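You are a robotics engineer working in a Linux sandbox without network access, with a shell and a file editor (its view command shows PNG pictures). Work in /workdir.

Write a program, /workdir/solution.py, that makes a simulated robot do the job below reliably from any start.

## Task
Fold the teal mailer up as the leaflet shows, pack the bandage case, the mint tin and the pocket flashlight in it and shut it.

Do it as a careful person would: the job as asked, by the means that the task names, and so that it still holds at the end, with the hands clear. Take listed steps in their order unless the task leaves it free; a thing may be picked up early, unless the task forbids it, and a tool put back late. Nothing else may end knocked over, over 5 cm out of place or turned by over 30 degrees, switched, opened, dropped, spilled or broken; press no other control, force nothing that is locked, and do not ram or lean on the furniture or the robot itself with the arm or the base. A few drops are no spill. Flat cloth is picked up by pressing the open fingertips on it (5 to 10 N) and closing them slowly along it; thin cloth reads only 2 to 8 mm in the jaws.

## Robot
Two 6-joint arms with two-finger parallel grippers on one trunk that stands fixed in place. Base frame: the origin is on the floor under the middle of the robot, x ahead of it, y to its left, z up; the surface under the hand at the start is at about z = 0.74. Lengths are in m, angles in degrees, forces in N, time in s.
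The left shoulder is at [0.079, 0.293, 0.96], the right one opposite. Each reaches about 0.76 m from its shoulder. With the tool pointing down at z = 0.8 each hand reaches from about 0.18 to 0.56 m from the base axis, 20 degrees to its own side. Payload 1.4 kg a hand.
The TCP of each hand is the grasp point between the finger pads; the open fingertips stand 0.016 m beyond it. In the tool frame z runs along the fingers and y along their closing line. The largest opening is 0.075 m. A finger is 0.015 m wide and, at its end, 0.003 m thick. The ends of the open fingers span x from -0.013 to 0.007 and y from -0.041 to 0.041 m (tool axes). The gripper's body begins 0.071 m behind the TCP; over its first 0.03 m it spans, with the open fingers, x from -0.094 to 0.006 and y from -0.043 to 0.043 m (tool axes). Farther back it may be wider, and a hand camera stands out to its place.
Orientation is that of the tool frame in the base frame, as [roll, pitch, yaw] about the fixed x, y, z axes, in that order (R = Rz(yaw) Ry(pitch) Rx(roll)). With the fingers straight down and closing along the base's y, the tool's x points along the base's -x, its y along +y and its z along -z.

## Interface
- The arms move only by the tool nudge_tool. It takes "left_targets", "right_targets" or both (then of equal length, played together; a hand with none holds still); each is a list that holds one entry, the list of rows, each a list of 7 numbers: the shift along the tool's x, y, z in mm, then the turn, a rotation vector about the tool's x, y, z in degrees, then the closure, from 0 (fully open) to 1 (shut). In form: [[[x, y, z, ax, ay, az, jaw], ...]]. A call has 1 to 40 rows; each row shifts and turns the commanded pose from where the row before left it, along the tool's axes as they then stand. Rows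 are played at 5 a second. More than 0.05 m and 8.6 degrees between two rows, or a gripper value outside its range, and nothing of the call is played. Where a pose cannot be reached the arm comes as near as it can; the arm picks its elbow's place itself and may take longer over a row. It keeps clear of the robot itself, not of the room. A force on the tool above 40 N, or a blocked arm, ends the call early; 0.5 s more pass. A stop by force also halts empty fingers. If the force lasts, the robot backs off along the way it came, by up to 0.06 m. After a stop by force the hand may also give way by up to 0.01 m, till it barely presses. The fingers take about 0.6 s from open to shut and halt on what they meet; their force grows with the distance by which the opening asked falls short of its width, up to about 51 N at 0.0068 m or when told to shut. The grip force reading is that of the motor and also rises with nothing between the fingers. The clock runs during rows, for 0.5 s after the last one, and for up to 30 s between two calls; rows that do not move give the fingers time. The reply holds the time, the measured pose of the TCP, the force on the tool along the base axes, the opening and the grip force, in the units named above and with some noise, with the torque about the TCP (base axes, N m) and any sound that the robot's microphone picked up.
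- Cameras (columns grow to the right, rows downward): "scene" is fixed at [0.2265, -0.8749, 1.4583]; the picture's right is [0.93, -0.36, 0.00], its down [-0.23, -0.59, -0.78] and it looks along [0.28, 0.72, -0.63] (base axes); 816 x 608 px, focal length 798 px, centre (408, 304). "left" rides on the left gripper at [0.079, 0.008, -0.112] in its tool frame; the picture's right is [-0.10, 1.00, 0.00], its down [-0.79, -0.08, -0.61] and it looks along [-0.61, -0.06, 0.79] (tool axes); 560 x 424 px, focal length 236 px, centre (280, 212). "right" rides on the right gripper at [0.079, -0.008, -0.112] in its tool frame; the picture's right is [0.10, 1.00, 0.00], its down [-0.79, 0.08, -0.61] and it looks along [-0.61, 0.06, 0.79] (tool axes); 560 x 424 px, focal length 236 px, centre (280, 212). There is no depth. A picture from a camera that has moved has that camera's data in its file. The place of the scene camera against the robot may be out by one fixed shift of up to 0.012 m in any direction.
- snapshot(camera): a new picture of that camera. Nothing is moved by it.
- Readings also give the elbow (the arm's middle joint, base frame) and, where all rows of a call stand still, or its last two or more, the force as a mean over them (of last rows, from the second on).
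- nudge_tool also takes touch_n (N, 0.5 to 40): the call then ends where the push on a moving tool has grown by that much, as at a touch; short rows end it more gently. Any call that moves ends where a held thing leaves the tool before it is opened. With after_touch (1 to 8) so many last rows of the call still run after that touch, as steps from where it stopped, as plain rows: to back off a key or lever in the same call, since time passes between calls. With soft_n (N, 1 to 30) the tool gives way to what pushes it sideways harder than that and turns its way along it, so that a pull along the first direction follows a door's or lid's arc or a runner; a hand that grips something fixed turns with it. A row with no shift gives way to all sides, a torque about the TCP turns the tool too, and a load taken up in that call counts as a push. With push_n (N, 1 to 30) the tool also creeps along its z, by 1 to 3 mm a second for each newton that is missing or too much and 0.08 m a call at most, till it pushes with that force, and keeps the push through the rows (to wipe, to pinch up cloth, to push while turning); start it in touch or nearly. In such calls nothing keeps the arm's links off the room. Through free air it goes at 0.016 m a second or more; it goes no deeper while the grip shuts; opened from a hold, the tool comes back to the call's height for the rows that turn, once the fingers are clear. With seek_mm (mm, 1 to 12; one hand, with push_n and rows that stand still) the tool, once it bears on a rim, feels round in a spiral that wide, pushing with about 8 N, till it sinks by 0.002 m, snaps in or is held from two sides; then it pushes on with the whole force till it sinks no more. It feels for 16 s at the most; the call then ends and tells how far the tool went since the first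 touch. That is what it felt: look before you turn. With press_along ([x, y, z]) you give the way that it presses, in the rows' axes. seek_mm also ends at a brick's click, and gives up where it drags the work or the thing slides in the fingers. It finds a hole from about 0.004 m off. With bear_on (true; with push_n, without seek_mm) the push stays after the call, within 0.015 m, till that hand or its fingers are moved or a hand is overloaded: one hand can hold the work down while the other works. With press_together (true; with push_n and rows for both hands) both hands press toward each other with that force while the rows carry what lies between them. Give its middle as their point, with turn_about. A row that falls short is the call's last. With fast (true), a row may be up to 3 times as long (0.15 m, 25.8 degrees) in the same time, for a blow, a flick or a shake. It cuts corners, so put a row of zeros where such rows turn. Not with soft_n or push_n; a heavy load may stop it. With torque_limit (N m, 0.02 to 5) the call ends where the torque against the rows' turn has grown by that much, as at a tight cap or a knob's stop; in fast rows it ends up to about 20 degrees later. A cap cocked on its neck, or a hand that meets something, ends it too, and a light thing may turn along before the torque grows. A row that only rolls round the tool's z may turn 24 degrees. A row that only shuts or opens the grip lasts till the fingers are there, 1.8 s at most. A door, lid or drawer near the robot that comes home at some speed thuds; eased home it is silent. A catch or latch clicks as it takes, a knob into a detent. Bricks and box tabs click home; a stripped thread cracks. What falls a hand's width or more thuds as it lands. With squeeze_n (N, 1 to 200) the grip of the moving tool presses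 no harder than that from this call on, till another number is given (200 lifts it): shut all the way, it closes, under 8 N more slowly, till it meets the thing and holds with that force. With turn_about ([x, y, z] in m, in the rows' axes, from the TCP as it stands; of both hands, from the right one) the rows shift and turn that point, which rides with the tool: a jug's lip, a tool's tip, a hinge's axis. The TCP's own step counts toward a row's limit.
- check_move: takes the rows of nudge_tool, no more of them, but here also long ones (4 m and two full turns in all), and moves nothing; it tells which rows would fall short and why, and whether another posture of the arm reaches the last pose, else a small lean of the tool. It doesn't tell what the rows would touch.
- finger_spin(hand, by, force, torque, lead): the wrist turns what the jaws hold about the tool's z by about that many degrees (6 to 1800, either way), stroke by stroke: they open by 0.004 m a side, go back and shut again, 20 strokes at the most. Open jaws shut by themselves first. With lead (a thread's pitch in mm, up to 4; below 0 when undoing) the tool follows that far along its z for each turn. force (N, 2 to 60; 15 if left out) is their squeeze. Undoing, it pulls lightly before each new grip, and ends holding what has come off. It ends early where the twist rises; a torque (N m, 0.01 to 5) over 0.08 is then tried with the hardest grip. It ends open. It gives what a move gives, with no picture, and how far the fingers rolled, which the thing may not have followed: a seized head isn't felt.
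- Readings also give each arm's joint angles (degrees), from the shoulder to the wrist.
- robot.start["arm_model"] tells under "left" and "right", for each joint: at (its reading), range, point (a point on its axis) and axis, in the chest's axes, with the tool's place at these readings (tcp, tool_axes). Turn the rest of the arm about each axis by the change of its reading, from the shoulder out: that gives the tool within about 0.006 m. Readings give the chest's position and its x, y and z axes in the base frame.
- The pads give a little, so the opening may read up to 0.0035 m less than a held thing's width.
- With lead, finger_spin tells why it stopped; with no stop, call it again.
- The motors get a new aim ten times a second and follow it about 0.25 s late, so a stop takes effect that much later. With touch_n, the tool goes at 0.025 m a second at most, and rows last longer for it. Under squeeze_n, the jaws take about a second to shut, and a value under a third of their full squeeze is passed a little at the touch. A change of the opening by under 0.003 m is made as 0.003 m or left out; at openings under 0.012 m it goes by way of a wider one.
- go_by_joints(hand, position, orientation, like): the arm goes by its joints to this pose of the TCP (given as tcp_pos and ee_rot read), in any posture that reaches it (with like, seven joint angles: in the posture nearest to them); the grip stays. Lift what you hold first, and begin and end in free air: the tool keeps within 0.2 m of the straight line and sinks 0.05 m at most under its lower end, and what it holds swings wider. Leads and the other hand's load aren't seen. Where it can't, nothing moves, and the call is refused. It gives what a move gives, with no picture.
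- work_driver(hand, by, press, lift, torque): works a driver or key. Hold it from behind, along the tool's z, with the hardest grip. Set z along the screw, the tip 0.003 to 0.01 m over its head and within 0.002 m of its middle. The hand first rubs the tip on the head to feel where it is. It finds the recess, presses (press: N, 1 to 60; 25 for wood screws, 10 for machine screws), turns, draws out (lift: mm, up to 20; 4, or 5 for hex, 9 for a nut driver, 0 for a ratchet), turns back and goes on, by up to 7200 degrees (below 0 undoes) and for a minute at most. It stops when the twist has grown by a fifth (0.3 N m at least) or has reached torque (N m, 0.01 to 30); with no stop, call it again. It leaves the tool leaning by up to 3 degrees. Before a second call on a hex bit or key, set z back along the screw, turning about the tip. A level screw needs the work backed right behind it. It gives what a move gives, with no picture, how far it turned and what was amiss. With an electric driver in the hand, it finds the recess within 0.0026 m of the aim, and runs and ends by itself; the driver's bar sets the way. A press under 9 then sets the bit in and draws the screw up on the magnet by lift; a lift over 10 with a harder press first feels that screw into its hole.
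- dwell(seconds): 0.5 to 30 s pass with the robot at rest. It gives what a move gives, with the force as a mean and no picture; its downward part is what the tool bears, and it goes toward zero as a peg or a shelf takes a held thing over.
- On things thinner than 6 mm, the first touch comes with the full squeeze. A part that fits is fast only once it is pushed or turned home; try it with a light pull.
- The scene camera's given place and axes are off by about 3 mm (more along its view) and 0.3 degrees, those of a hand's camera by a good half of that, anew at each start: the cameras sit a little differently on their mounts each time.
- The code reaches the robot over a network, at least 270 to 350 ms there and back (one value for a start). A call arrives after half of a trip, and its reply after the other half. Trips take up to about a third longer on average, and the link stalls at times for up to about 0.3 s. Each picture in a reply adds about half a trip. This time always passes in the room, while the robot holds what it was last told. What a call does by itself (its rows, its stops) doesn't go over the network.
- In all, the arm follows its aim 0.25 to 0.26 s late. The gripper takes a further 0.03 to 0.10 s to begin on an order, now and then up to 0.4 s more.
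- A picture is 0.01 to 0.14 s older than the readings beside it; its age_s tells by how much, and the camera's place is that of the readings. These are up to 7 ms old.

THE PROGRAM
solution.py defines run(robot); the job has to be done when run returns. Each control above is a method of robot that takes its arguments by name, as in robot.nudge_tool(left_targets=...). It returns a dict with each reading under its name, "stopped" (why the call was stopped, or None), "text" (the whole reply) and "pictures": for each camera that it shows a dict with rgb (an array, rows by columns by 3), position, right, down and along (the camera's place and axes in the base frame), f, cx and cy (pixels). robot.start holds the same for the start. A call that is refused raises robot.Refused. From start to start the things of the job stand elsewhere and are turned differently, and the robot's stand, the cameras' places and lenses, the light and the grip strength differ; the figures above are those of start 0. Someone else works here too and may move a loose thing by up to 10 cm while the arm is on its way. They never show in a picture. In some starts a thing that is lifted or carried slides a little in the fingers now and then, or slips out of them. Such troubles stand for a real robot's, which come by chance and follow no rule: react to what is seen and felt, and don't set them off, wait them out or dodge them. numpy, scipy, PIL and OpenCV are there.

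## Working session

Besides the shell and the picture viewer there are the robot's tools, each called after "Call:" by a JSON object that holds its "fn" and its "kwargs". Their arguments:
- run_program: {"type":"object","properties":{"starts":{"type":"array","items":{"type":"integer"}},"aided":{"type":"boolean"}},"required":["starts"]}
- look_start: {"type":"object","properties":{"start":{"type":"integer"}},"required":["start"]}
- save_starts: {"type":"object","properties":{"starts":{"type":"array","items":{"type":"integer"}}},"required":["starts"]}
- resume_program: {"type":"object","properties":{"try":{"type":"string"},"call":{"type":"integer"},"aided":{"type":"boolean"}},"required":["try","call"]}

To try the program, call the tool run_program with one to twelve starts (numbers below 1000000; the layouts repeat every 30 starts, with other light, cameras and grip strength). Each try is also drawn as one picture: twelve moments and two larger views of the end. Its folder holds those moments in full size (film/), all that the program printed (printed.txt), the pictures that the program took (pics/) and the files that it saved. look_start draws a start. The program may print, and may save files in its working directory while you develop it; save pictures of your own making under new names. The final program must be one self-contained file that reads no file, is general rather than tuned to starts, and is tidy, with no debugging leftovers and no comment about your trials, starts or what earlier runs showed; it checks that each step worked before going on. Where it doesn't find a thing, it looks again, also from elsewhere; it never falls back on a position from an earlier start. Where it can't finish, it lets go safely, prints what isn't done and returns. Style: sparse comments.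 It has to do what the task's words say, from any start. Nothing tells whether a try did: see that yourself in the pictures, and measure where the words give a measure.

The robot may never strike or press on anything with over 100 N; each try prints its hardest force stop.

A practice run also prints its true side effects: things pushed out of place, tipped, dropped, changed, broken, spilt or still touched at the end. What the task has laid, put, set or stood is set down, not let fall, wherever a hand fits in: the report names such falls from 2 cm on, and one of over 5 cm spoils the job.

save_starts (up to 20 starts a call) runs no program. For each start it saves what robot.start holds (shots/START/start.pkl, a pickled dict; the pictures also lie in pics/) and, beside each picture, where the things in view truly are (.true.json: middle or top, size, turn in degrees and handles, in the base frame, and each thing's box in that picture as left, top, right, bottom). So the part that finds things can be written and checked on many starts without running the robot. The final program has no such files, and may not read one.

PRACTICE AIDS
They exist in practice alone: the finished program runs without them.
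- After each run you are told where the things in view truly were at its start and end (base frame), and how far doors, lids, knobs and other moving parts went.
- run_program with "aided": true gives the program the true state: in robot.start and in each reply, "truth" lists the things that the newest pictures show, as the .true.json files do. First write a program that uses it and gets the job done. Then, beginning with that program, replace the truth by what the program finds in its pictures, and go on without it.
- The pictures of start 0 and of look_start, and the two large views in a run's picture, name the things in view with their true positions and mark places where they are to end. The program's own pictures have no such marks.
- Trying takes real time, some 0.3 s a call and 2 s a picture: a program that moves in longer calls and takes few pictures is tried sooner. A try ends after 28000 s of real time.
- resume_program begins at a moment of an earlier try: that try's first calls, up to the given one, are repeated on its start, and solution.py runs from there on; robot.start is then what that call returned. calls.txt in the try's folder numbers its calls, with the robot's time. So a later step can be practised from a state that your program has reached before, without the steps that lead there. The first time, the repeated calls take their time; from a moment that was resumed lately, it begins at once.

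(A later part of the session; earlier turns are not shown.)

Call:
{"fn": "run_program", "kwargs": {"starts": [98,95,133,137,140,141,143,146,147,148,149,123], "aided": true}}

```text
start 98: the program ran to its end; ended at 602 s after 301 calls; force stops 0; side effects: welcome box right side is still touched; welcome box right inner is still touched; welcome box left side is still touched; welcome box left inner is still touched; welcome box right roll is still touched; welcome box left roll is still touched; picture: runs/135_start98/film.png
truly, at the start (base frame, m): teal mailer middle [0.32, 0.07, 0.741], turned -96.0 degrees; bandage case middle [0.322, 0.437, 0.748], turned 51.0 degrees; teal mailer inside top [0.324, 0.07, 0.743], turned -96.0 degrees; mint tin middle [0.483, 0.277, 0.748], turned 130.0 degrees; pocket flashlight middle [0.311, -0.382, 0.748], turned 20.0 degrees; teal mailer right outer wall middle [0.305, -0.068, 0.741], turned to 0.0 degrees (shut 90.0, open 0.0); teal mailer right wall top middle [0.301, -0.106, 0.741], turned to 0.0 degrees (shut 90.0, open 0.0); teal mailer right front ear middle [0.212, -0.046, 0.741], turned to -0.0 degrees (shut 90.0, open 0.0); teal mailer right inner wall middle [0.297, -0.144, 0.741], turned to 0.0 degrees (shut 90.0, open 0.0); teal mailer right back ear middle [0.402, -0.067, 0.741], turned to 0.0 degrees (shut 90.0, open 0.0); teal mailer left outer wall middle [0.335, 0.209, 0.741], turned to 0.0 degrees (shut 90.0, open 0.0); teal mailer left wall top middle [0.339, 0.247, 0.741], turned to 0.0 degrees (shut 90.0, open 0.0); teal mailer left inner wall middle [0.343, 0.285, 0.741], turned to 0.0 degrees (shut 90.0, open 0.0); teal mailer front wall middle [0.224, 0.081, 0.741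], turned to 0.0 degrees (shut 90.0, open 0.0); teal mailer left front ear middle [0.239, 0.208, 0.741], turned to -0.0 degrees (shut 90.0, open 0.0); teal mailer left back ear middle [0.429, 0.187, 0.741], turned to 0.0 degrees (shut 90.0, open 0.0)
truly, at the end (base frame, m): teal mailer middle [0.405, 0.022, 0.741], turned -89.0 degrees; bandage case middle [0.322, 0.437, 0.748], turned 51.0 degrees; mint tin middle [0.508, 0.32, 0.748], turned -177.0 degrees; pocket flashlight middle [0.344, -0.385, 0.748], turned -17.0 degrees; teal mailer left outer wall middle [0.403, 0.125, 0.777], turned to 89.9 degrees (shut 90.0, open 0.0); teal mailer left inner wall middle [0.403, 0.119, 0.777], turned to 90.0 degrees (shut 90.0, open 0.0); teal mailer right outer wall middle [0.408, -0.082, 0.777], turned to 89.7 degrees (shut 90.0, open 0.0); teal mailer right inner wall middle [0.408, -0.075, 0.778], turned to 90.4 degrees (shut 90.0, open 0.0); teal mailer right back ear middle [0.442, -0.077, 0.776], turned to 89.5 degrees (shut 90.0, open 0.0); teal mailer left back ear middle [0.437, 0.123, 0.776], turned to 89.6 degrees (shut 90.0, open 0.0); teal mailer left front ear middle [0.369, 0.121, 0.776], turned to 89.6 degrees (shut 90.0, open 0.0); teal mailer left wall top middle [0.403, 0.122, 0.812], turned to 90.4 degrees (shut 90.0, open 0.0); teal mailer right wall top middle [0.408, -0.078, 0.813], turned to 90.0 degrees (shut 90.0, open 0.0); teal mailer right front ear middle [0.374, -0.079, 0.776], turned to 89.6 degrees (shut 90.0, open 0.0); teal mailer back wall middle [0.467, 0.024, 0.777], turned to 89.5 degrees (shut 90.0, open 0.0); teal mailer right lid wing middle [0.472, -0.095, 0.873], turned to 0.3 degrees (shut 90.0, open 0.0)
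truly, parts that move: teal mailer right outer wall turns from 90 (shut) to 0 (open) degrees: 0 at the start, 0 to 90.4 on the way, 89.7 at the end; teal mailer right wall top turns from 90 (shut) to 0 (open) degrees: 0 at the start, 0 to 90.4 on the way, 90 at the end; teal mailer right front ear turns from 90 (shut) to 0 (open) degrees: -0 at the start, -78.9 to 167.2 on the way, 89.6 at the end; teal mailer right inner wall turns from 90 (shut) to 0 (open) degrees: 0 at the start, 0 to 139.4 on the way, 90.4 at the end; teal mailer right back ear turns from 90 (shut) to 0 (open) degrees: 0 at the start, 0 to 172 on the way, 89.5 at the end; teal mailer left outer wall turns from 90 (shut) to 0 (open) degrees: 0 at the start, 0 to 90.4 on the way, 89.9 at the end; teal mailer left wall top turns from 90 (shut) to 0 (open) degrees: 0 at the start, -0.4 to 90.4 on the way, 90.4 at the end; teal mailer left inner wall turns from 90 (shut) to 0 (open) degrees: 0 at the start, 0 to 139 on the way, 90 at the end

start 95: the program ran to its end; ended at 721 s after 379 calls; force stops 1, the hardest at 42 N; side effects: welcome box right side is still touched; welcome box right inner is still touched; welcome box right roll is still touched; picture: runs/135_start95/film.png
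truly, at the start (base frame, m): teal mailer middle [0.352, 0.007, 0.741], turned -99.0 degrees; bandage case middle [0.259, 0.272, 0.748], turned 116.0 degrees; teal mailer inside top [0.356, 0.006, 0.743], turned -99.0 degrees; mint tin middle [0.608, 0.246, 0.748], turned -155.0 degrees; pocket flashlight middle [0.355, -0.313, 0.748], turned 157.0 degrees; teal mailer left front ear middle [0.278, 0.148, 0.741], turned to -0.0 degrees (shut 90.0, open 0.0); teal mailer left outer wall middle [0.374, 0.144, 0.741], turned to 0.0 degrees (shut 90.0, open 0.0); teal mailer left wall top middle [0.381, 0.182, 0.741], turned to 0.0 degrees (shut 90.0, open 0.0); teal mailer front wall middle [0.257, 0.022, 0.741], turned to 0.0 degrees (shut 90.0, open 0.0); teal mailer left inner wall middle [0.387, 0.22, 0.741], turned to 0.0 degrees (shut 90.0, open 0.0); teal mailer right front ear middle [0.237, -0.104, 0.741], turned to -0.0 degrees (shut 90.0, open 0.0); teal mailer left back ear middle [0.467, 0.117, 0.741], turned to 0.0 degrees (shut 90.0, open 0.0); teal mailer right outer wall middle [0.33, -0.13, 0.741], turned to 0.0 degrees (shut 90.0, open 0.0); teal mailer right wall top middle [0.324, -0.169, 0.741], turned to 0.0 degrees (shut 90.0, open 0.0); teal mailer back wall middle [0.448, -0.009, 0.741], turned to -0.0 degrees (shut 90.0, open 0.0); teal mailer right inner wall middle [0.317, -0.206, 0.741], turned to 0.0 degrees (shut 90.0, open 0.0)
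truly, at the end (base frame, m): teal mailer middle [0.402, 0.026, 0.742], turned -88.0 degrees; bandage case middle [0.326, 0.421, 0.748], turned -156.0 degrees; teal mailer inside top [0.406, 0.026, 0.743], turned -88.0 degrees; mint tin middle [0.608, 0.246, 0.748], turned -155.0 degrees; pocket flashlight middle [0.393, -0.401, 0.748], turned 164.0 degrees; teal mailer right outer wall middle [0.405, -0.078, 0.777], turned to 89.7 degrees (shut 90.0, open 0.0); teal mailer right inner wall middle [0.405, -0.071, 0.777], turned to 89.8 degrees (shut 90.0, open 0.0); teal mailer right front ear middle [0.371, -0.075, 0.776], turned to 89.5 degrees (shut 90.0, open 0.0); teal mailer right wall top middle [0.405, -0.074, 0.812], turned to 90.6 degrees (shut 90.0, open 0.0); teal mailer back wall middle [0.463, 0.028, 0.777], turned to 90.6 degrees (shut 90.0, open 0.0); teal mailer right lid wing middle [0.467, -0.091, 0.873], turned to 0.1 degrees (shut 90.0, open 0.0); teal mailer front wall middle [0.34, 0.024, 0.777], turned to 88.8 degrees (shut 90.0, open 0.0); teal mailer lid middle [0.463, 0.028, 0.872], turned to -1.1 degrees (shut 90.0, open 0.0); teal mailer left inner wall middle [0.397, 0.178, 0.79], turned to 81.4 degrees (shut 90.0, open 0.0); teal mailer left lid wing middle [0.46, 0.146, 0.873], turned to -1.4 degrees (shut 90.0, open 0.0); teal mailer left front ear middle [0.365, 0.124, 0.776], turned to 90.9 degrees (shut 90.0, open 0.0)
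truly, parts that move: teal mailer left front ear turns from 90 (shut) to 0 (open) degrees: -0 at the start, -78.9 to 167.1 on the way, 90.9 at the end; teal mailer left outer wall turns from 90 (shut) to 0 (open) degrees: 0 at the start, 0 to 90.5 on the way, 14.4 at the end; teal mailer left wall top turns from 90 (shut) to 0 (open) degrees: 0 at the start, -0.5 to 74.9 on the way, 36.5 at the end; teal mailer front wall turns from 90 (shut) to 0 (open) degrees: 0 at the start, 0 to 161.7 on the way, 88.8 at the end; teal mailer left inner wall turns from 90 (shut) to 0 (open) degrees: 0 at the start, 0 to 138.3 on the way, 81.4 at the end; teal mailer right front ear turns from 90 (shut) to 0 (open) degrees: -0 at the start, -78.9 to 163.7 on the way, 89.5 at the end; teal mailer left back ear turns from 90 (shut) to 0 (open) degrees: 0 at the start, 0 to 172 on the way, 91.9 at the end; teal mailer right outer wall turns from 90 (shut) to 0 (open) degrees: 0 at the start, 0 to 90.4 on the way, 89.7 at the end

start 133: the program ran to its end; ended at 969 s after 493 calls; force stops 0; side effects: none; picture: runs/135_start133/film.png
truly, at the start (base frame, m): teal mailer middle [0.365, -0.04, 0.741], turned -100.0 degrees; bandage case middle [0.551, 0.211, 0.748], turned 127.0 degrees; teal mailer inside top [0.369, -0.041, 0.743], turned -100.0 degrees; mint tin middle [0.372, 0.32, 0.748], turned 88.0 degrees; pocket flashlight middle [0.433, -0.426, 0.748], turned 49.0 degrees; teal mailer left front ear middle [0.293, 0.102, 0.741], turned to -0.0 degrees (shut 90.0, open 0.0); teal mailer left wall top middle [0.397, 0.135, 0.741], turned to 0.0 degrees (shut 90.0, open 0.0); teal mailer left outer wall middle [0.39, 0.097, 0.741], turned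 to 0.0 degrees (shut 90.0, open 0.0); teal mailer left inner wall middle [0.403, 0.172, 0.741], turned to 0.0 degrees (shut 90.0, open 0.0); teal mailer right outer wall middle [0.34, -0.177, 0.741], turned to 0.0 degrees (shut 90.0, open 0.0); teal mailer front wall middle [0.27, -0.023, 0.741], turned to 0.0 degrees (shut 90.0, open 0.0); teal mailer right front ear middle [0.248, -0.149, 0.741], turned to -0.0 degrees (shut 90.0, open 0.0); teal mailer right wall top middle [0.333, -0.215, 0.741], turned to 0.0 degrees (shut 90.0, open 0.0); teal mailer right inner wall middle [0.326, -0.253, 0.741], turned to 0.0 degrees (shut 90.0, open 0.0); teal mailer left back ear middle [0.482, 0.068, 0.741], turned to 0.0 degrees (shut 90.0, open 0.0); teal mailer right back ear middle [0.436, -0.183, 0.741], turned to 0.0 degrees (shut 90.0, open 0.0)
truly, at the end (base frame, m): teal mailer left wall top middle [0.387, 0.087, 0.813], turned to 89.4 degrees (shut 90.0, open 0.0); teal mailer right wall top middle [0.434, -0.108, 0.813], turned to 88.4 degrees (shut 90.0, open 0.0); teal mailer left outer wall middle [0.387, 0.09, 0.777], turned to 89.6 degrees (shut 90.0, open 0.0); teal mailer left lid wing middle [0.39, 0.08, 0.784], turned to 89.4 degrees (shut 90.0, open 0.0); teal mailer right outer wall middle [0.434, -0.111, 0.777], turned to 89.6 degrees (shut 90.0, open 0.0); teal mailer left inner wall middle [0.388, 0.084, 0.778], turned to 90.0 degrees (shut 90.0, open 0.0); teal mailer right lid wing middle [0.433, -0.1, 0.784], turned to 89.9 degrees (shut 90.0, open 0.0); teal mailer right inner wall middle [0.433, -0.104, 0.778], turned to 91.0 degrees (shut 90.0, open 0.0); teal mailer front wall middle [0.35, -0.025, 0.777], turned to 89.3 degrees (shut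 90.0, open 0.0); teal mailer tuck flap middle [0.353, -0.024, 0.776], turned to 88.6 degrees (shut 90.0, open 0.0); teal mailer lid middle [0.411, -0.01, 0.81], turned to 91.0 degrees (shut 90.0, open 0.0); teal mailer back wall middle [0.47, 0.004, 0.777], turned to 91.0 degrees (shut 90.0, open 0.0)
truly, parts that move: teal mailer left front ear turns from 90 (shut) to 0 (open) degrees: -0 at the start, -78.8 to 166.7 on the way, 89.7 at the end; teal mailer left wall top turns from 90 (shut) to 0 (open) degrees: 0 at the start, -0.6 to 91.8 on the way, 89.4 at the end; teal mailer left outer wall turns from 90 (shut) to 0 (open) degrees: 0 at the start, -0.1 to 90.5 on the way, 89.6 at the end; teal mailer left inner wall turns from 90 (shut) to 0 (open) degrees: 0 at the start, 0 to 139.3 on the way, 90 at the end; teal mailer right outer wall turns from 90 (shut) to 0 (open) degrees: 0 at the start, 0 to 90.5 on the way, 89.6 at the end; teal mailer front wall turns from 90 (shut) to 0 (open) degrees: 0 at the start, 0 to 161.4 on the way, 89.3 at the end; teal mailer right front ear turns from 90 (shut) to 0 (open) degrees: -0 at the start, -78.8 to 166.8 on the way, 89.6 at the end; teal mailer right wall top turns from 90 (shut) to 0 (open) degrees: 0 at the start, -0.7 to 90.7 on the way, 88.4 at the end

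start 137: the program ran to its end; ended at 970 s after 484 calls; force stops 0; side effects: none; picture: runs/135_start137/film.png
truly, at the start (base frame, m): teal mailer middle [0.301, -0.085, 0.741], turned -105.0 degrees; bandage case middle [0.503, 0.219, 0.748], turned -159.0 degrees; teal mailer inside top [0.305, -0.086, 0.743], turned -105.0 degrees; mint tin middle [0.547, 0.08, 0.748], turned -148.0 degrees; pocket flashlight middle [0.403, -0.35, 0.748], turned 120.0 degrees; teal mailer right back ear middle [0.36, -0.233, 0.741], turned to 0.0 degrees (shut 90.0, open 0.0); teal mailer right outer wall middle [0.265, -0.219, 0.741], turned to 0.0 degrees (shut 90.0, open 0.0); teal mailer back wall middle [0.395, -0.11, 0.741], turned to -0.0 degrees (shut 90.0, open 0.0); teal mailer right wall top middle [0.255, -0.257, 0.741], turned to 0.0 degrees (shut 90.0, open 0.0); teal mailer right lid wing middle [0.456, -0.25, 0.741], turned to 0.0 degrees (shut 90.0, open 0.0); teal mailer right inner wall middle [0.245, -0.294, 0.741], turned to 0.0 degrees (shut 90.0, open 0.0); teal mailer lid middle [0.487, -0.135, 0.741], turned to -0.0 degrees (shut 90.0, open 0.0); teal mailer right front ear middle [0.175, -0.183, 0.741], turned to -0.0 degrees (shut 90.0, open 0.0); teal mailer front wall middle [0.207, -0.06, 0.741], turned to 0.0 degrees (shut 90.0, open 0.0); teal mailer left back ear middle [0.427, 0.013, 0.741], turned to 0.0 degrees (shut 90.0, open 0.0); teal mailer tuck flap middle [0.575, -0.159, 0.741], turned to -0.0 degrees (shut 90.0, open 0.0)
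truly, at the end (base frame, m): teal mailer left wall top middle [0.381, 0.077, 0.813], turned to 88.7 degrees (shut 90.0, open 0.0); teal mailer right wall top middle [0.413, -0.12, 0.813], turned to 89.7 degrees (shut 90.0, open 0.0); teal mailer left outer wall middle [0.38, 0.081, 0.777], turned to 89.6 degrees (shut 90.0, open 0.0); teal mailer left lid wing middle [0.383, 0.069, 0.784], turned to 90.6 degrees (shut 90.0, open 0.0); teal mailer left inner wall middle [0.381, 0.074, 0.778], turned to 90.8 degrees (shut 90.0, open 0.0); teal mailer right outer wall middle [0.414, -0.124, 0.777], turned to 89.6 degrees (shut 90.0, open 0.0); teal mailer right lid wing middle [0.413, -0.112, 0.784], turned to 89.9 degrees (shut 90.0, open 0.0); teal mailer right inner wall middle [0.412, -0.117, 0.778], turned to 89.7 degrees (shut 90.0, open 0.0); teal mailer front wall middle [0.336, -0.031, 0.777], turned to 89.3 degrees (shut 90.0, open 0.0); teal mailer tuck flap middle [0.339, -0.031, 0.776], turned to 88.5 degrees (shut 90.0, open 0.0); teal mailer lid middle [0.397, -0.021, 0.81], turned to 91.2 degrees (shut 90.0, open 0.0); teal mailer back wall middle [0.457, -0.012, 0.777], turned to 91.1 degrees (shut 90.0, open 0.0)
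truly, parts that move: teal mailer right back ear turns from 90 (shut) to 0 (open) degrees: 0 at the start, 0 to 172 on the way, 89.5 at the end; teal mailer right outer wall turns from 90 (shut) to 0 (open) degrees: 0 at the start, 0 to 90.5 on the way, 89.6 at the end; teal mailer back wall turns from 90 (shut) to 0 (open) degrees: -0 at the start, -0.1 to 91.6 on the way, 91.1 at the end; teal mailer right wall top turns from 90 (shut) to 0 (open) degrees: 0 at the start, -0.8 to 91.5 on the way, 89.7 at the end; teal mailer right lid wing turns from 90 (shut) to 0 (open) degrees: 0 at the start, 0 to 172 on the way, 89.9 at the end; teal mailer right inner wall turns from 90 (shut) to 0 (open) degrees: 0 at the start, 0 to 137.9 on the way, 89.7 at the end; teal mailer lid turns from 90 (shut) to 0 (open) degrees: -0 at the start, -2.5 to 91.2 on the way, 91.2 at the end; teal mailer right front ear turns from 90 (shut) to 0 (open) degrees: -0 at the start, -78.9 to 163.8 on the way, 89.6 at the end

start 140: the program ran to its end; ended at 973 s after 482 calls; force stops 0; side effects: none; picture: runs/135_start140/film.png
truly, at the start (base frame, m): teal mailer middle [0.428, 0.069, 0.741], turned -97.0 degrees; bandage case middle [0.682, 0.339, 0.748], turned 76.0 degrees; teal mailer inside top [0.432, 0.068, 0.743], turned -97.0 degrees; mint tin middle [0.543, 0.363, 0.748], turned -99.0 degrees; pocket flashlight middle [0.572, -0.325, 0.748], turned 107.0 degrees; teal mailer right front ear middle [0.317, -0.046, 0.741], turned to -0.0 degrees (shut 90.0, open 0.0); teal mailer right wall top middle [0.405, -0.108, 0.741], turned to 0.0 degrees (shut 90.0, open 0.0); teal mailer right outer wall middle [0.41, -0.069, 0.741], turned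 to 0.0 degrees (shut 90.0, open 0.0); teal mailer right inner wall middle [0.4, -0.146, 0.741], turned to 0.0 degrees (shut 90.0, open 0.0); teal mailer front wall middle [0.332, 0.081, 0.741], turned to 0.0 degrees (shut 90.0, open 0.0); teal mailer right back ear middle [0.506, -0.07, 0.741], turned to 0.0 degrees (shut 90.0, open 0.0); teal mailer left front ear middle [0.35, 0.207, 0.741], turned to -0.0 degrees (shut 90.0, open 0.0); teal mailer left wall top middle [0.451, 0.245, 0.741], turned to 0.0 degrees (shut 90.0, open 0.0); teal mailer left outer wall middle [0.446, 0.206, 0.741], turned to 0.0 degrees (shut 90.0, open 0.0); teal mailer left inner wall middle [0.456, 0.283, 0.741], turned to 0.0 degrees (shut 90.0, open 0.0); teal mailer back wall middle [0.524, 0.056, 0.741], turned to -0.0 degrees (shut 90.0, open 0.0)
truly, at the end (base frame, m): teal mailer left wall top middle [0.395, 0.087, 0.813], turned to 88.8 degrees (shut 90.0, open 0.0); teal mailer right wall top middle [0.429, -0.111, 0.813], turned to 89.2 degrees (shut 90.0, open 0.0); teal mailer left outer wall middle [0.394, 0.09, 0.777], turned to 89.6 degrees (shut 90.0, open 0.0); teal mailer left lid wing middle [0.397, 0.079, 0.784], turned to 89.4 degrees (shut 90.0, open 0.0); teal mailer left inner wall middle [0.396, 0.083, 0.778], turned to 90.6 degrees (shut 90.0, open 0.0); teal mailer right outer wall middle [0.43, -0.114, 0.777], turned to 89.6 degrees (shut 90.0, open 0.0); teal mailer right lid wing middle [0.429, -0.103, 0.784], turned to 89.2 degrees (shut 90.0, open 0.0); teal mailer right inner wall middle [0.429, -0.107, 0.778], turned to 90.2 degrees (shut 90.0, open 0.0); teal mailer front wall middle [0.351, -0.023, 0.777], turned to 89.3 degrees (shut 90.0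, open 0.0); teal mailer tuck flap middle [0.354, -0.022, 0.776], turned to 88.4 degrees (shut 90.0, open 0.0); teal mailer lid middle [0.413, -0.012, 0.81], turned to 91.2 degrees (shut 90.0, open 0.0); teal mailer back wall middle [0.472, -0.002, 0.777], turned to 91.0 degrees (shut 90.0, open 0.0)
truly, parts that move: teal mailer right front ear turns from 90 (shut) to 0 (open) degrees: -0 at the start, -78.9 to 164.1 on the way, 89.6 at the end; teal mailer right wall top turns from 90 (shut) to 0 (open) degrees: 0 at the start, -0.6 to 91.3 on the way, 89.2 at the end; teal mailer right outer wall turns from 90 (shut) to 0 (open) degrees: 0 at the start, 0 to 90.5 on the way, 89.6 at the end; teal mailer right inner wall turns from 90 (shut) to 0 (open) degrees: 0 at the start, 0 to 137.7 on the way, 90.2 at the end; teal mailer front wall turns from 90 (shut) to 0 (open) degrees: 0 at the start, 0 to 161.7 on the way, 89.3 at the end; teal mailer right back ear turns from 90 (shut) to 0 (open) degrees: 0 at the start, 0 to 172 on the way, 89.6 at the end; teal mailer left front ear turns from 90 (shut) to 0 (open) degrees: -0 at the start, -78.9 to 167.1 on the way, 89.6 at the end; teal mailer left wall top turns from 90 (shut) to 0 (open) degrees: 0 at the start, -0.1 to 91.2 on the way, 88.8 at the end

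start 141: the program ran to its end; ended at 1005 s after 519 calls; force stops 0; side effects: none; picture: runs/135_start141/film.png
truly, at the start (base frame, m): teal mailer middle [0.351, 0.013, 0.741], turned -108.0 degrees; bandage case middle [0.498, 0.325, 0.748], turned 83.0 degrees; teal mailer inside top [0.355, 0.012, 0.743], turned -108.0 degrees; mint tin middle [0.567, 0.172, 0.748], turned 135.0 degrees; pocket flashlight middle [0.416, -0.468, 0.748], turned 104.0 degrees; teal mailer right outer wall middle [0.309, -0.12, 0.741], turned to 0.0 degrees (shut 90.0, open 0.0); teal mailer right wall top middle [0.297, -0.157, 0.741], turned to 0.0 degrees (shut 90.0, open 0.0); teal mailer right front ear middle [0.221, -0.08, 0.741], turned to -0.0 degrees (shut 90.0, open 0.0); teal mailer right inner wall middle [0.285, -0.193, 0.741], turned to 0.0 degrees (shut 90.0, open 0.0); teal mailer right back ear middle [0.403, -0.138, 0.741], turned to 0.0 degrees (shut 90.0, open 0.0); teal mailer front wall middle [0.259, 0.042, 0.741], turned to 0.0 degrees (shut 90.0, open 0.0); teal mailer back wall middle [0.444, -0.017, 0.741], turned to -0.0 degrees (shut 90.0, open 0.0); teal mailer right lid wing middle [0.499, -0.159, 0.741], turned to 0.0 degrees (shut 90.0, open 0.0); teal mailer lid middle [0.534, -0.046, 0.741], turned to -0.0 degrees (shut 90.0, open 0.0); teal mailer left outer wall middle [0.393, 0.145, 0.741], turned to 0.0 degrees (shut 90.0, open 0.0); teal mailer left front ear middle [0.299, 0.163, 0.741], turned to -0.0 degrees (shut 90.0, open 0.0)
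truly, at the end (base frame, m): teal mailer left wall top middle [0.385, 0.081, 0.813], turned to 87.8 degrees (shut 90.0, open 0.0); teal mailer right wall top middle [0.408, -0.118, 0.813], turned to 88.5 degrees (shut 90.0, open 0.0); teal mailer left outer wall middle [0.385, 0.084, 0.777], turned to 89.6 degrees (shut 90.0, open 0.0); teal mailer left lid wing middle [0.387, 0.073, 0.784], turned to 89.2 degrees (shut 90.0, open 0.0); teal mailer left inner wall middle [0.385, 0.077, 0.778], turned to 91.6 degrees (shut 90.0, open 0.0); teal mailer right outer wall middle [0.409, -0.122, 0.777], turned to 89.6 degrees (shut 90.0, open 0.0); teal mailer right lid wing middle [0.409, -0.11, 0.784], turned to 89.9 degrees (shut 90.0, open 0.0); teal mailer right inner wall middle [0.408, -0.115, 0.778], turned to 91.0 degrees (shut 90.0, open 0.0); teal mailer front wall middle [0.335, -0.026, 0.777], turned to 89.3 degrees (shut 90.0, open 0.0); teal mailer tuck flap middle [0.338, -0.026, 0.776], turned to 88.5 degrees (shut 90.0, open 0.0); teal mailer lid middle [0.397, -0.019, 0.81], turned to 91.2 degrees (shut 90.0, open 0.0); teal mailer back wall middle [0.457, -0.012, 0.777], turned to 91.0 degrees (shut 90.0, open 0.0)
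truly, parts that move: teal mailer right outer wall turns from 90 (shut) to 0 (open) degrees: 0 at the start, 0 to 90.5 on the way, 89.6 at the end; teal mailer right wall top turns from 90 (shut) to 0 (open) degrees: 0 at the start, -0.5 to 92 on the way, 88.5 at the end; teal mailer right front ear turns from 90 (shut) to 0 (open) degrees: -0 at the start, -78.9 to 167 on the way, 89.6 at the end; teal mailer right inner wall turns from 90 (shut) to 0 (open) degrees: 0 at the start, 0 to 137.2 on the way, 91 at the end; teal mailer right back ear turns from 90 (shut) to 0 (open) degrees: 0 at the start, 0 to 172 on the way, 89.5 at the end; teal mailer front wall turns from 90 (shut) to 0 (open) degrees: 0 at the start, 0 to 161.8 on the way, 89.3 at the end; teal mailer back wall turns from 90 (shut) to 0 (open) degrees: -0 at the start, -0.1 to 91.1 on the way, 91 at the end; teal mailer right lid wing turns from 90 (shut) to 0 (open) degrees: 0 at the start, 0 to 172 on the way, 89.9 at the end

start 143: the program ran to its end; ended at 1026 s after 504 calls; force stops 0; side effects: none; picture: runs/135_start143/film.png
truly, at the start (base frame, m): teal mailer middle [0.41, -0.129, 0.741], turned -80.0 degrees; bandage case middle [0.315, 0.206, 0.748], turned -125.0 degrees; teal mailer inside top [0.414, -0.129, 0.743], turned -80.0 degrees; mint tin middle [0.563, 0.194, 0.748], turned -127.0 degrees; pocket flashlight middle [0.377, -0.427, 0.748], turned 14.0 degrees; teal mailer right front ear middle [0.339, -0.272, 0.741], turned to -0.0 degrees (shut 90.0, open 0.0); teal mailer right outer wall middle [0.435, -0.266, 0.741], turned to 0.0 degrees (shut 90.0, open 0.0); teal mailer right wall top middle [0.442, -0.304, 0.741], turned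 to 0.0 degrees (shut 90.0, open 0.0); teal mailer right inner wall middle [0.449, -0.342, 0.741], turned to 0.0 degrees (shut 90.0, open 0.0); teal mailer front wall middle [0.315, -0.147, 0.741], turned to 0.0 degrees (shut 90.0, open 0.0); teal mailer right back ear middle [0.527, -0.237, 0.741], turned to 0.0 degrees (shut 90.0, open 0.0); teal mailer back wall middle [0.506, -0.112, 0.741], turned to -0.0 degrees (shut 90.0, open 0.0); teal mailer left inner wall middle [0.371, 0.083, 0.741], turned to 0.0 degrees (shut 90.0, open 0.0); teal mailer left front ear middle [0.293, -0.021, 0.741], turned to -0.0 degrees (shut 90.0, open 0.0); teal mailer left wall top middle [0.378, 0.046, 0.741], turned to 0.0 degrees (shut 90.0, open 0.0); teal mailer left outer wall middle [0.385, 0.007, 0.741], turned to 0.0 degrees (shut 90.0, open 0.0)
truly, at the end (base frame, m): teal mailer left wall top middle [0.376, 0.093, 0.813], turned to 88.0 degrees (shut 90.0, open 0.0); teal mailer right wall top middle [0.421, -0.102, 0.813], turned to 88.6 degrees (shut 90.0, open 0.0); teal mailer left outer wall middle [0.375, 0.096, 0.777], turned to 89.6 degrees (shut 90.0, open 0.0); teal mailer left lid wing middle [0.379, 0.086, 0.784], turned to 89.6 degrees (shut 90.0, open 0.0); teal mailer left inner wall middle [0.377, 0.09, 0.778], turned to 91.4 degrees (shut 90.0, open 0.0); teal mailer right outer wall middle [0.421, -0.105, 0.777], turned to 89.6 degrees (shut 90.0, open 0.0); teal mailer right lid wing middle [0.42, -0.094, 0.784], turned to 89.2 degrees (shut 90.0, open 0.0); teal mailer right inner wall middle [0.42, -0.098, 0.778], turned to 90.8 degrees (shut 90.0, open 0.0); teal mailer front wall middle [0.338, -0.018, 0.777], turned to 89.3 degrees (shut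 90.0, open 0.0); teal mailer tuck flap middle [0.341, -0.018, 0.776], turned to 88.5 degrees (shut 90.0, open 0.0); teal mailer lid middle [0.398, -0.004, 0.81], turned to 91.1 degrees (shut 90.0, open 0.0); teal mailer back wall middle [0.457, 0.009, 0.777], turned to 91.1 degrees (shut 90.0, open 0.0)
truly, parts that move: teal mailer right front ear turns from 90 (shut) to 0 (open) degrees: -0 at the start, -78.9 to 163.4 on the way, 89.6 at the end; teal mailer right outer wall turns from 90 (shut) to 0 (open) degrees: 0 at the start, 0 to 90.4 on the way, 89.6 at the end; teal mailer right wall top turns from 90 (shut) to 0 (open) degrees: 0 at the start, -0.6 to 91 on the way, 88.6 at the end; teal mailer right inner wall turns from 90 (shut) to 0 (open) degrees: 0 at the start, 0 to 138.3 on the way, 90.8 at the end; teal mailer front wall turns from 90 (shut) to 0 (open) degrees: 0 at the start, 0 to 161.7 on the way, 89.3 at the end; teal mailer right back ear turns from 90 (shut) to 0 (open) degrees: 0 at the start, 0 to 172 on the way, 89.6 at the end; teal mailer back wall turns from 90 (shut) to 0 (open) degrees: -0 at the start, -0.1 to 92 on the way, 91.1 at the end; teal mailer left inner wall turns from 90 (shut) to 0 (open) degrees: 0 at the start, 0 to 137.9 on the way, 91.4 at the end

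start 146: the program ran to its end; ended at 949 s after 493 calls; force stops 0; side effects: none; picture: runs/135_start146/film.png
truly, at the start (base frame, m): teal mailer middle [0.466, -0.126, 0.741], turned -27.0 degrees; bandage case middle [0.359, 0.204, 0.748], turned 82.0 degrees; teal mailer inside top [0.467, -0.122, 0.743], turned -27.0 degrees; mint tin middle [0.46, 0.274, 0.748], turned 49.0 degrees; pocket flashlight middle [0.514, -0.369, 0.748], turned -170.0 degrees; teal mailer left inner wall middle [0.273, -0.028, 0.741], turned to 0.0 degrees (shut 90.0, open 0.0); teal mailer left front ear middle [0.308, -0.153, 0.741], turned to -0.0 degrees (shut 90.0, open 0.0); teal mailer left wall top middle [0.307, -0.045, 0.741], turned to 0.0 degrees (shut 90.0, open 0.0); teal mailer left back ear middle [0.395, 0.017, 0.741], turned to 0.0 degrees (shut 90.0, open 0.0); teal mailer left outer wall middle [0.342, -0.063, 0.741], turned to 0.0 degrees (shut 90.0, open 0.0); teal mailer front wall middle [0.422, -0.212, 0.741], turned to 0.0 degrees (shut 90.0, open 0.0); teal mailer left lid wing middle [0.447, 0.1, 0.741], turned to 0.0 degrees (shut 90.0, open 0.0); teal mailer back wall middle [0.509, -0.039, 0.741], turned to -0.0 degrees (shut 90.0, open 0.0); teal mailer lid middle [0.553, 0.046, 0.741], turned to -0.0 degrees (shut 90.0, open 0.0); teal mailer right front ear middle [0.536, -0.269, 0.741], turned to -0.0 degrees (shut 90.0, open 0.0); teal mailer right outer wall middle [0.59, -0.188, 0.741], turned to 0.0 degrees (shut 90.0, open 0.0)
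truly, at the end (base frame, m): teal mailer left wall top middle [0.369, 0.082, 0.813], turned to 89.6 degrees (shut 90.0, open 0.0); teal mailer right wall top middle [0.413, -0.114, 0.813], turned to 88.6 degrees (shut 90.0, open 0.0); teal mailer left outer wall middle [0.369, 0.085, 0.777], turned to 89.6 degrees (shut 90.0, open 0.0); teal mailer left lid wing middle [0.372, 0.075, 0.784], turned to 89.4 degrees (shut 90.0, open 0.0); teal mailer left inner wall middle [0.37, 0.078, 0.778], turned to 89.9 degrees (shut 90.0, open 0.0); teal mailer right outer wall middle [0.413, -0.117, 0.777], turned to 89.6 degrees (shut 90.0, open 0.0); teal mailer right lid wing middle [0.412, -0.106, 0.784], turned to 89.2 degrees (shut 90.0, open 0.0); teal mailer right inner wall middle [0.412, -0.11, 0.778], turned to 90.8 degrees (shut 90.0, open 0.0); teal mailer front wall middle [0.331, -0.029, 0.777], turned to 89.3 degrees (shut 90.0, open 0.0); teal mailer tuck flap middle [0.334, -0.028, 0.776], turned to 88.4 degrees (shut 90.0, open 0.0); teal mailer lid middle [0.391, -0.016, 0.81], turned to 91.2 degrees (shut 90.0, open 0.0); teal mailer back wall middle [0.45, -0.003, 0.777], turned to 91.0 degrees (shut 90.0, open 0.0)
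truly, parts that move: teal mailer left inner wall turns from 90 (shut) to 0 (open) degrees: 0 at the start, 0 to 138 on the way, 89.9 at the end; teal mailer left front ear turns from 90 (shut) to 0 (open) degrees: -0 at the start, -78.9 to 167.4 on the way, 89.7 at the end; teal mailer left wall top turns from 90 (shut) to 0 (open) degrees: 0 at the start, 0 to 91.8 on the way, 89.6 at the end; teal mailer left back ear turns from 90 (shut) to 0 (open) degrees: 0 at the start, 0 to 172 on the way, 89.7 at the end; teal mailer left outer wall turns from 90 (shut) to 0 (open) degrees: 0 at the start, 0 to 90.5 on the way, 89.6 at the end; teal mailer front wall turns from 90 (shut) to 0 (open) degrees: 0 at the start, 0 to 161.6 on the way, 89.3 at the end; teal mailer left lid wing turns from 90 (shut) to 0 (open) degrees: 0 at the start, -2.7 to 172 on the way, 89.4 at the end; teal mailer back wall turns from 90 (shut) to 0 (open) degrees: -0 at the start, -0 to 92.2 on the way, 91 at the end

start 147: the program ran to its end; ended at 898 s after 467 calls; force stops 0; side effects: none; picture: runs/135_start147/film.png
truly, at the start (base frame, m): teal mailer middle [0.332, 0.111, 0.741], turned -94.0 degrees; bandage case middle [0.409, 0.441, 0.748], turned -3.0 degrees; teal mailer inside top [0.336, 0.111, 0.743], turned -94.0 degrees; mint tin middle [0.207, 0.355, 0.748], turned -165.0 degrees; pocket flashlight middle [0.403, -0.412, 0.748], turned 143.0 degrees; teal mailer right front ear middle [0.227, -0.01, 0.741], turned to -0.0 degrees (shut 90.0, open 0.0); teal mailer right outer wall middle [0.322, -0.028, 0.741], turned to 0.0 degrees (shut 90.0, open 0.0); teal mailer right wall top middle [0.319, -0.066, 0.741], turned to 0.0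 degrees (shut 90.0, open 0.0); teal mailer right inner wall middle [0.317, -0.105, 0.741], turned to 0.0 degrees (shut 90.0, open 0.0); teal mailer front wall middle [0.235, 0.118, 0.741], turned to 0.0 degrees (shut 90.0, open 0.0); teal mailer right back ear middle [0.418, -0.023, 0.741], turned to 0.0 degrees (shut 90.0, open 0.0); teal mailer left inner wall middle [0.347, 0.327, 0.741], turned to 0.0 degrees (shut 90.0, open 0.0); teal mailer left wall top middle [0.344, 0.288, 0.741], turned to 0.0 degrees (shut 90.0, open 0.0); teal mailer left outer wall middle [0.341, 0.25, 0.741], turned to 0.0 degrees (shut 90.0, open 0.0); teal mailer left front ear middle [0.245, 0.245, 0.741], turned to -0.0 degrees (shut 90.0, open 0.0); teal mailer back wall middle [0.428, 0.104, 0.741], turned to -0.0 degrees (shut 90.0, open 0.0)
truly, at the end (base frame, m): teal mailer left wall top middle [0.373, 0.083, 0.813], turned to 88.2 degrees (shut 90.0, open 0.0); teal mailer right wall top middle [0.403, -0.115, 0.813], turned to 89.9 degrees (shut 90.0, open 0.0); teal mailer left outer wall middle [0.372, 0.087, 0.777], turned to 89.6 degrees (shut 90.0, open 0.0); teal mailer left lid wing middle [0.375, 0.076, 0.784], turned to 89.4 degrees (shut 90.0, open 0.0); teal mailer right outer wall middle [0.404, -0.118, 0.777], turned to 89.6 degrees (shut 90.0, open 0.0); teal mailer left inner wall middle [0.373, 0.08, 0.778], turned to 91.2 degrees (shut 90.0, open 0.0); teal mailer right lid wing middle [0.403, -0.106, 0.784], turned to 90.3 degrees (shut 90.0, open 0.0); teal mailer right inner wall middle [0.402, -0.111, 0.778], turned to 89.5 degrees (shut 90.0, open 0.0); teal mailer front wall middle [0.327, -0.025, 0.777], turned to 89.3 degrees (shut 90.0, open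 0.0); teal mailer tuck flap middle [0.33, -0.025, 0.777], turned to 88.8 degrees (shut 90.0, open 0.0); teal mailer lid middle [0.388, -0.016, 0.811], turned to 90.8 degrees (shut 90.0, open 0.0); teal mailer back wall middle [0.448, -0.006, 0.777], turned to 91.0 degrees (shut 90.0, open 0.0); leaflet middle [0.703, -0.331, 0.873], turned -94.0 degrees
truly, parts that move: teal mailer right front ear turns from 90 (shut) to 0 (open) degrees: -0 at the start, -78.9 to 163.2 on the way, 89.6 at the end; teal mailer right outer wall turns from 90 (shut) to 0 (open) degrees: 0 at the start, 0 to 90.5 on the way, 89.6 at the end; teal mailer right wall top turns from 90 (shut) to 0 (open) degrees: 0 at the start, 0 to 91.8 on the way, 89.9 at the end; teal mailer right inner wall turns from 90 (shut) to 0 (open) degrees: 0 at the start, 0 to 138.5 on the way, 89.5 at the end; teal mailer front wall turns from 90 (shut) to 0 (open) degrees: 0 at the start, 0 to 161.6 on the way, 89.3 at the end; teal mailer right back ear turns from 90 (shut) to 0 (open) degrees: 0 at the start, 0 to 172 on the way, 89.5 at the end; teal mailer left inner wall turns from 90 (shut) to 0 (open) degrees: 0 at the start, 0 to 138.8 on the way, 91.2 at the end; teal mailer left wall top turns from 90 (shut) to 0 (open) degrees: 0 at the start, -0.5 to 90.6 on the way, 88.2 at the end

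start 148: the program ran to its end; ended at 1008 s after 509 calls; force stops 0; side effects: none; picture: runs/135_start148/film.png
truly, at the start (base frame, m): teal mailer middle [0.294, 0.088, 0.741], turned -81.0 degrees; bandage case middle [0.474, 0.358, 0.748], turned -89.0 degrees; teal mailer inside top [0.298, 0.089, 0.743], turned -81.0 degrees; mint tin middle [0.384, 0.322, 0.748], turned -167.0 degrees; pocket flashlight middle [0.302, -0.263, 0.748], turned -6.0 degrees; teal mailer right outer wall middle [0.315, -0.049, 0.741], turned to 0.0 degrees (shut 90.0, open 0.0); teal mailer right front ear middle [0.219, -0.052, 0.741], turned to -0.0 degrees (shut 90.0, open 0.0); teal mailer right wall top middle [0.321, -0.088, 0.741], turned to 0.0 degrees (shut 90.0, open 0.0); teal mailer right inner wall middle [0.326, -0.125, 0.741], turned to 0.0 degrees (shut 90.0, open 0.0); teal mailer front wall middle [0.199, 0.074, 0.741], turned to 0.0 degrees (shut 90.0, open 0.0); teal mailer right back ear middle [0.408, -0.024, 0.741], turned to 0.0 degrees (shut 90.0, open 0.0); teal mailer left wall top middle [0.268, 0.264, 0.741], turned to 0.0 degrees (shut 90.0, open 0.0); teal mailer left outer wall middle [0.274, 0.226, 0.741], turned to 0.0 degrees (shut 90.0, open 0.0); teal mailer back wall middle [0.39, 0.103, 0.741], turned to -0.0 degrees (shut 90.0, open 0.0); teal mailer left inner wall middle [0.262, 0.302, 0.741], turned to 0.0 degrees (shut 90.0, open 0.0); teal mailer left back ear middle [0.37, 0.229, 0.741], turned to 0.0 degrees (shut 90.0, open 0.0)
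truly, at the end (base frame, m): teal mailer left wall top middle [0.378, 0.087, 0.813], turned to 88.8 degrees (shut 90.0, open 0.0); teal mailer right wall top middle [0.419, -0.109, 0.813], turned to 87.8 degrees (shut 90.0, open 0.0); teal mailer left outer wall middle [0.378, 0.09, 0.777], turned to 89.6 degrees (shut 90.0, open 0.0); teal mailer right outer wall middle [0.42, -0.112, 0.777], turned to 89.6 degrees (shut 90.0, open 0.0); teal mailer right lid wing middle [0.419, -0.101, 0.784], turned to 89.6 degrees (shut 90.0, open 0.0); teal mailer left lid wing middle [0.381, 0.08, 0.784], turned to 89.2 degrees (shut 90.0, open 0.0); teal mailer right inner wall middle [0.419, -0.105, 0.778], turned to 91.6 degrees (shut 90.0, open 0.0); teal mailer left inner wall middle [0.379, 0.083, 0.778], turned to 90.6 degrees (shut 90.0, open 0.0); teal mailer front wall middle [0.338, -0.024, 0.777], turned to 89.3 degrees (shut 90.0, open 0.0); teal mailer tuck flap middle [0.341, -0.023, 0.776], turned to 88.5 degrees (shut 90.0, open 0.0); teal mailer lid middle [0.399, -0.011, 0.81], turned to 91.2 degrees (shut 90.0, open 0.0); teal mailer back wall middle [0.459, 0.001, 0.777], turned to 91.0 degrees (shut 90.0, open 0.0); leaflet middle [0.724, -0.347, 0.873], turned -89.0 degrees
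truly, parts that move: teal mailer right outer wall turns from 90 (shut) to 0 (open) degrees: 0 at the start, 0 to 90.4 on the way, 89.6 at the end; teal mailer right front ear turns from 90 (shut) to 0 (open) degrees: -0 at the start, -78.9 to 162.6 on the way, 89.6 at the end; teal mailer right wall top turns from 90 (shut) to 0 (open) degrees: 0 at the start, -0.5 to 90.2 on the way, 87.8 at the end; teal mailer right inner wall turns from 90 (shut) to 0 (open) degrees: 0 at the start, 0 to 138.5 on the way, 91.6 at the end; teal mailer front wall turns from 90 (shut) to 0 (open) degrees: 0 at the start, 0 to 161.8 on the way, 89.3 at the end; teal mailer right back ear turns from 90 (shut) to 0 (open) degrees: 0 at the start, 0 to 172 on the way, 89.6 at the end; teal mailer left wall top turns from 90 (shut) to 0 (open) degrees: 0 at the start, 0 to 90.3 on the way, 88.8 at the end; teal mailer left outer wall turns from 90 (shut) to 0 (open) degrees: 0 at the start, -0.1 to 90.5 on the way, 89.6 at the end

start 149: the program ran to its end; ended at 940 s after 480 calls; force stops 0; side effects: none; picture: runs/135_start149/film.png
truly, at the start (base frame, m): teal mailer middle [0.38, 0.06, 0.741], turned -100.0 degrees; bandage case middle [0.413, 0.421, 0.748], turned -52.0 degrees; teal mailer inside top [0.384, 0.059, 0.743], turned -100.0 degrees; mint tin middle [0.604, 0.262, 0.748], turned 12.0 degrees; pocket flashlight middle [0.477, -0.294, 0.748], turned -158.0 degrees; teal mailer right front ear middle [0.264, -0.05, 0.741], turned to -0.0 degrees (shut 90.0, open 0.0); teal mailer left inner wall middle [0.416, 0.273, 0.741], turned to 0.0 degrees (shut 90.0, open 0.0); teal mailer left wall top middle [0.41, 0.235, 0.741], turned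 to 0.0 degrees (shut 90.0, open 0.0); teal mailer left outer wall middle [0.403, 0.197, 0.741], turned to 0.0 degrees (shut 90.0, open 0.0); teal mailer right outer wall middle [0.356, -0.077, 0.741], turned to 0.0 degrees (shut 90.0, open 0.0); teal mailer front wall middle [0.284, 0.076, 0.741], turned to 0.0 degrees (shut 90.0, open 0.0); teal mailer left front ear middle [0.307, 0.202, 0.741], turned to -0.0 degrees (shut 90.0, open 0.0); teal mailer right wall top middle [0.35, -0.116, 0.741], turned to 0.0 degrees (shut 90.0, open 0.0); teal mailer right inner wall middle [0.343, -0.153, 0.741], turned to 0.0 degrees (shut 90.0, open 0.0); teal mailer left back ear middle [0.495, 0.169, 0.741], turned to 0.0 degrees (shut 90.0, open 0.0); teal mailer right back ear middle [0.452, -0.082, 0.741], turned to 0.0 degrees (shut 90.0, open 0.0)
truly, at the end (base frame, m): teal mailer left wall top middle [0.4, 0.085, 0.813], turned to 88.1 degrees (shut 90.0, open 0.0); teal mailer right wall top middle [0.43, -0.113, 0.813], turned to 88.8 degrees (shut 90.0, open 0.0); teal mailer left outer wall middle [0.4, 0.088, 0.777], turned to 89.6 degrees (shut 90.0, open 0.0); teal mailer left lid wing middle [0.402, 0.077, 0.784], turned to 89.4 degrees (shut 90.0, open 0.0); teal mailer left inner wall middle [0.401, 0.081, 0.778], turned to 91.4 degrees (shut 90.0, open 0.0); teal mailer right outer wall middle [0.43, -0.117, 0.777], turned to 89.6 degrees (shut 90.0, open 0.0); teal mailer right lid wing middle [0.429, -0.105, 0.784], turned to 90.3 degrees (shut 90.0, open 0.0); teal mailer right inner wall middle [0.429, -0.11, 0.778], turned to 90.6 degrees (shut 90.0, open 0.0); teal mailer front wall middle [0.354, -0.023, 0.777], turned to 89.3 degrees (shut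 90.0, open 0.0); teal mailer tuck flap middle [0.357, -0.023, 0.776], turned to 88.4 degrees (shut 90.0, open 0.0); teal mailer lid middle [0.415, -0.014, 0.81], turned to 91.2 degrees (shut 90.0, open 0.0); teal mailer back wall middle [0.475, -0.005, 0.777], turned to 91.0 degrees (shut 90.0, open 0.0)
truly, parts that move: teal mailer right front ear turns from 90 (shut) to 0 (open) degrees: -0 at the start, -78.7 to 166.6 on the way, 89.6 at the end; teal mailer left inner wall turns from 90 (shut) to 0 (open) degrees: 0 at the start, 0 to 138.7 on the way, 91.4 at the end; teal mailer left wall top turns from 90 (shut) to 0 (open) degrees: 0 at the start, -0.6 to 90.9 on the way, 88.1 at the end; teal mailer left outer wall turns from 90 (shut) to 0 (open) degrees: 0 at the start, 0 to 90.5 on the way, 89.6 at the end; teal mailer right outer wall turns from 90 (shut) to 0 (open) degrees: 0 at the start, 0 to 90.4 on the way, 89.6 at the end; teal mailer front wall turns from 90 (shut) to 0 (open) degrees: 0 at the start, 0 to 161.3 on the way, 89.3 at the end; teal mailer left front ear turns from 90 (shut) to 0 (open) degrees: -0 at the start, -78.7 to 163.2 on the way, 89.5 at the end; teal mailer right wall top turns from 90 (shut) to 0 (open) degrees: 0 at the start, 0 to 90.8 on the way, 88.8 at the end

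start 123: the program ran to its end; ended at 1142 s after 554 calls; force stops 1, the hardest at 40 N; side effects: none; picture: runs/135_start123/film.png
truly, at the start (base frame, m): teal mailer middle [0.431, -0.042, 0.741], turned -103.0 degrees; bandage case middle [0.736, 0.201, 0.748], turned 137.0 degrees; teal mailer inside top [0.435, -0.043, 0.743], turned -103.0 degrees; mint tin middle [0.416, 0.267, 0.748], turned 153.0 degrees; pocket flashlight middle [0.615, -0.282, 0.748], turned -153.0 degrees; teal mailer right front ear middle [0.309, -0.145, 0.741], turned to -0.0 degrees (shut 90.0, open 0.0); teal mailer left front ear middle [0.367, 0.104, 0.741], turned to -0.0 degrees (shut 90.0, open 0.0); teal mailer front wall middle [0.337, -0.02, 0.741], turned to 0.0 degrees (shut 90.0, open 0.0); teal mailer right outer wall middle [0.4, -0.178, 0.741], turned to 0.0 degrees (shut 90.0, open 0.0); teal mailer left wall top middle [0.472, 0.131, 0.741], turned to 0.0 degrees (shut 90.0, open 0.0); teal mailer left inner wall middle [0.481, 0.168, 0.741], turned to 0.0 degrees (shut 90.0, open 0.0); teal mailer left outer wall middle [0.463, 0.093, 0.741], turned to 0.0 degrees (shut 90.0, open 0.0); teal mailer right wall top middle [0.391, -0.216, 0.741], turned to 0.0 degrees (shut 90.0, open 0.0); teal mailer right inner wall middle [0.382, -0.253, 0.741], turned to 0.0 degrees (shut 90.0, open 0.0); teal mailer right back ear middle [0.495, -0.188, 0.741], turned to 0.0 degrees (shut 90.0, open 0.0); teal mailer back wall middle [0.526, -0.065, 0.741], turned to -0.0 degrees (shut 90.0, open 0.0)
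truly, at the end (base frame, m): teal mailer left wall top middle [0.384, 0.083, 0.813], turned to 88.3 degrees (shut 90.0, open 0.0); teal mailer right wall top middle [0.427, -0.113, 0.813], turned to 88.1 degrees (shut 90.0, open 0.0); teal mailer left outer wall middle [0.384, 0.086, 0.777], turned to 89.6 degrees (shut 90.0, open 0.0); teal mailer right outer wall middle [0.428, -0.116, 0.777], turned to 89.6 degrees (shut 90.0, open 0.0); teal mailer right lid wing middle [0.427, -0.105, 0.784], turned to 90.2 degrees (shut 90.0, open 0.0); teal mailer right inner wall middle [0.427, -0.109, 0.778], turned to 91.3 degrees (shut 90.0, open 0.0); teal mailer left lid wing middle [0.387, 0.075, 0.784], turned to 90.2 degrees (shut 90.0, open 0.0); teal mailer left inner wall middle [0.385, 0.079, 0.778], turned to 91.1 degrees (shut 90.0, open 0.0); teal mailer front wall middle [0.345, -0.029, 0.777], turned to 89.3 degrees (shut 90.0, open 0.0); teal mailer tuck flap middle [0.348, -0.028, 0.776], turned to 88.5 degrees (shut 90.0, open 0.0); teal mailer lid middle [0.406, -0.015, 0.81], turned to 91.2 degrees (shut 90.0, open 0.0); teal mailer back wall middle [0.465, -0.002, 0.777], turned to 91.0 degrees (shut 90.0, open 0.0)
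truly, parts that move: teal mailer right front ear turns from 90 (shut) to 0 (open) degrees: -0 at the start, -78.9 to 166.8 on the way, 89.6 at the end; teal mailer left front ear turns from 90 (shut) to 0 (open) degrees: -0 at the start, -78.9 to 167.2 on the way, 89.6 at the end; teal mailer front wall turns from 90 (shut) to 0 (open) degrees: 0 at the start, 0 to 161.6 on the way, 89.3 at the end; teal mailer right outer wall turns from 90 (shut) to 0 (open) degrees: 0 at the start, 0 to 90.5 on the way, 89.6 at the end; teal mailer left wall top turns from 90 (shut) to 0 (open) degrees: 0 at the start, -0.7 to 90.3 on the way, 88.3 at the end; teal mailer left inner wall turns from 90 (shut) to 0 (open) degrees: 0 at the start, 0 to 138.8 on the way, 91.1 at the end; teal mailer left outer wall turns from 90 (shut) to 0 (open) degrees: 0 at the start, 0 to 90.5 on the way, 89.6 at the end; teal mailer right wall top turns from 90 (shut) to 0 (open) degrees: 0 at the start, -0.7 to 90.1 on the way, 88.1 at the end
```

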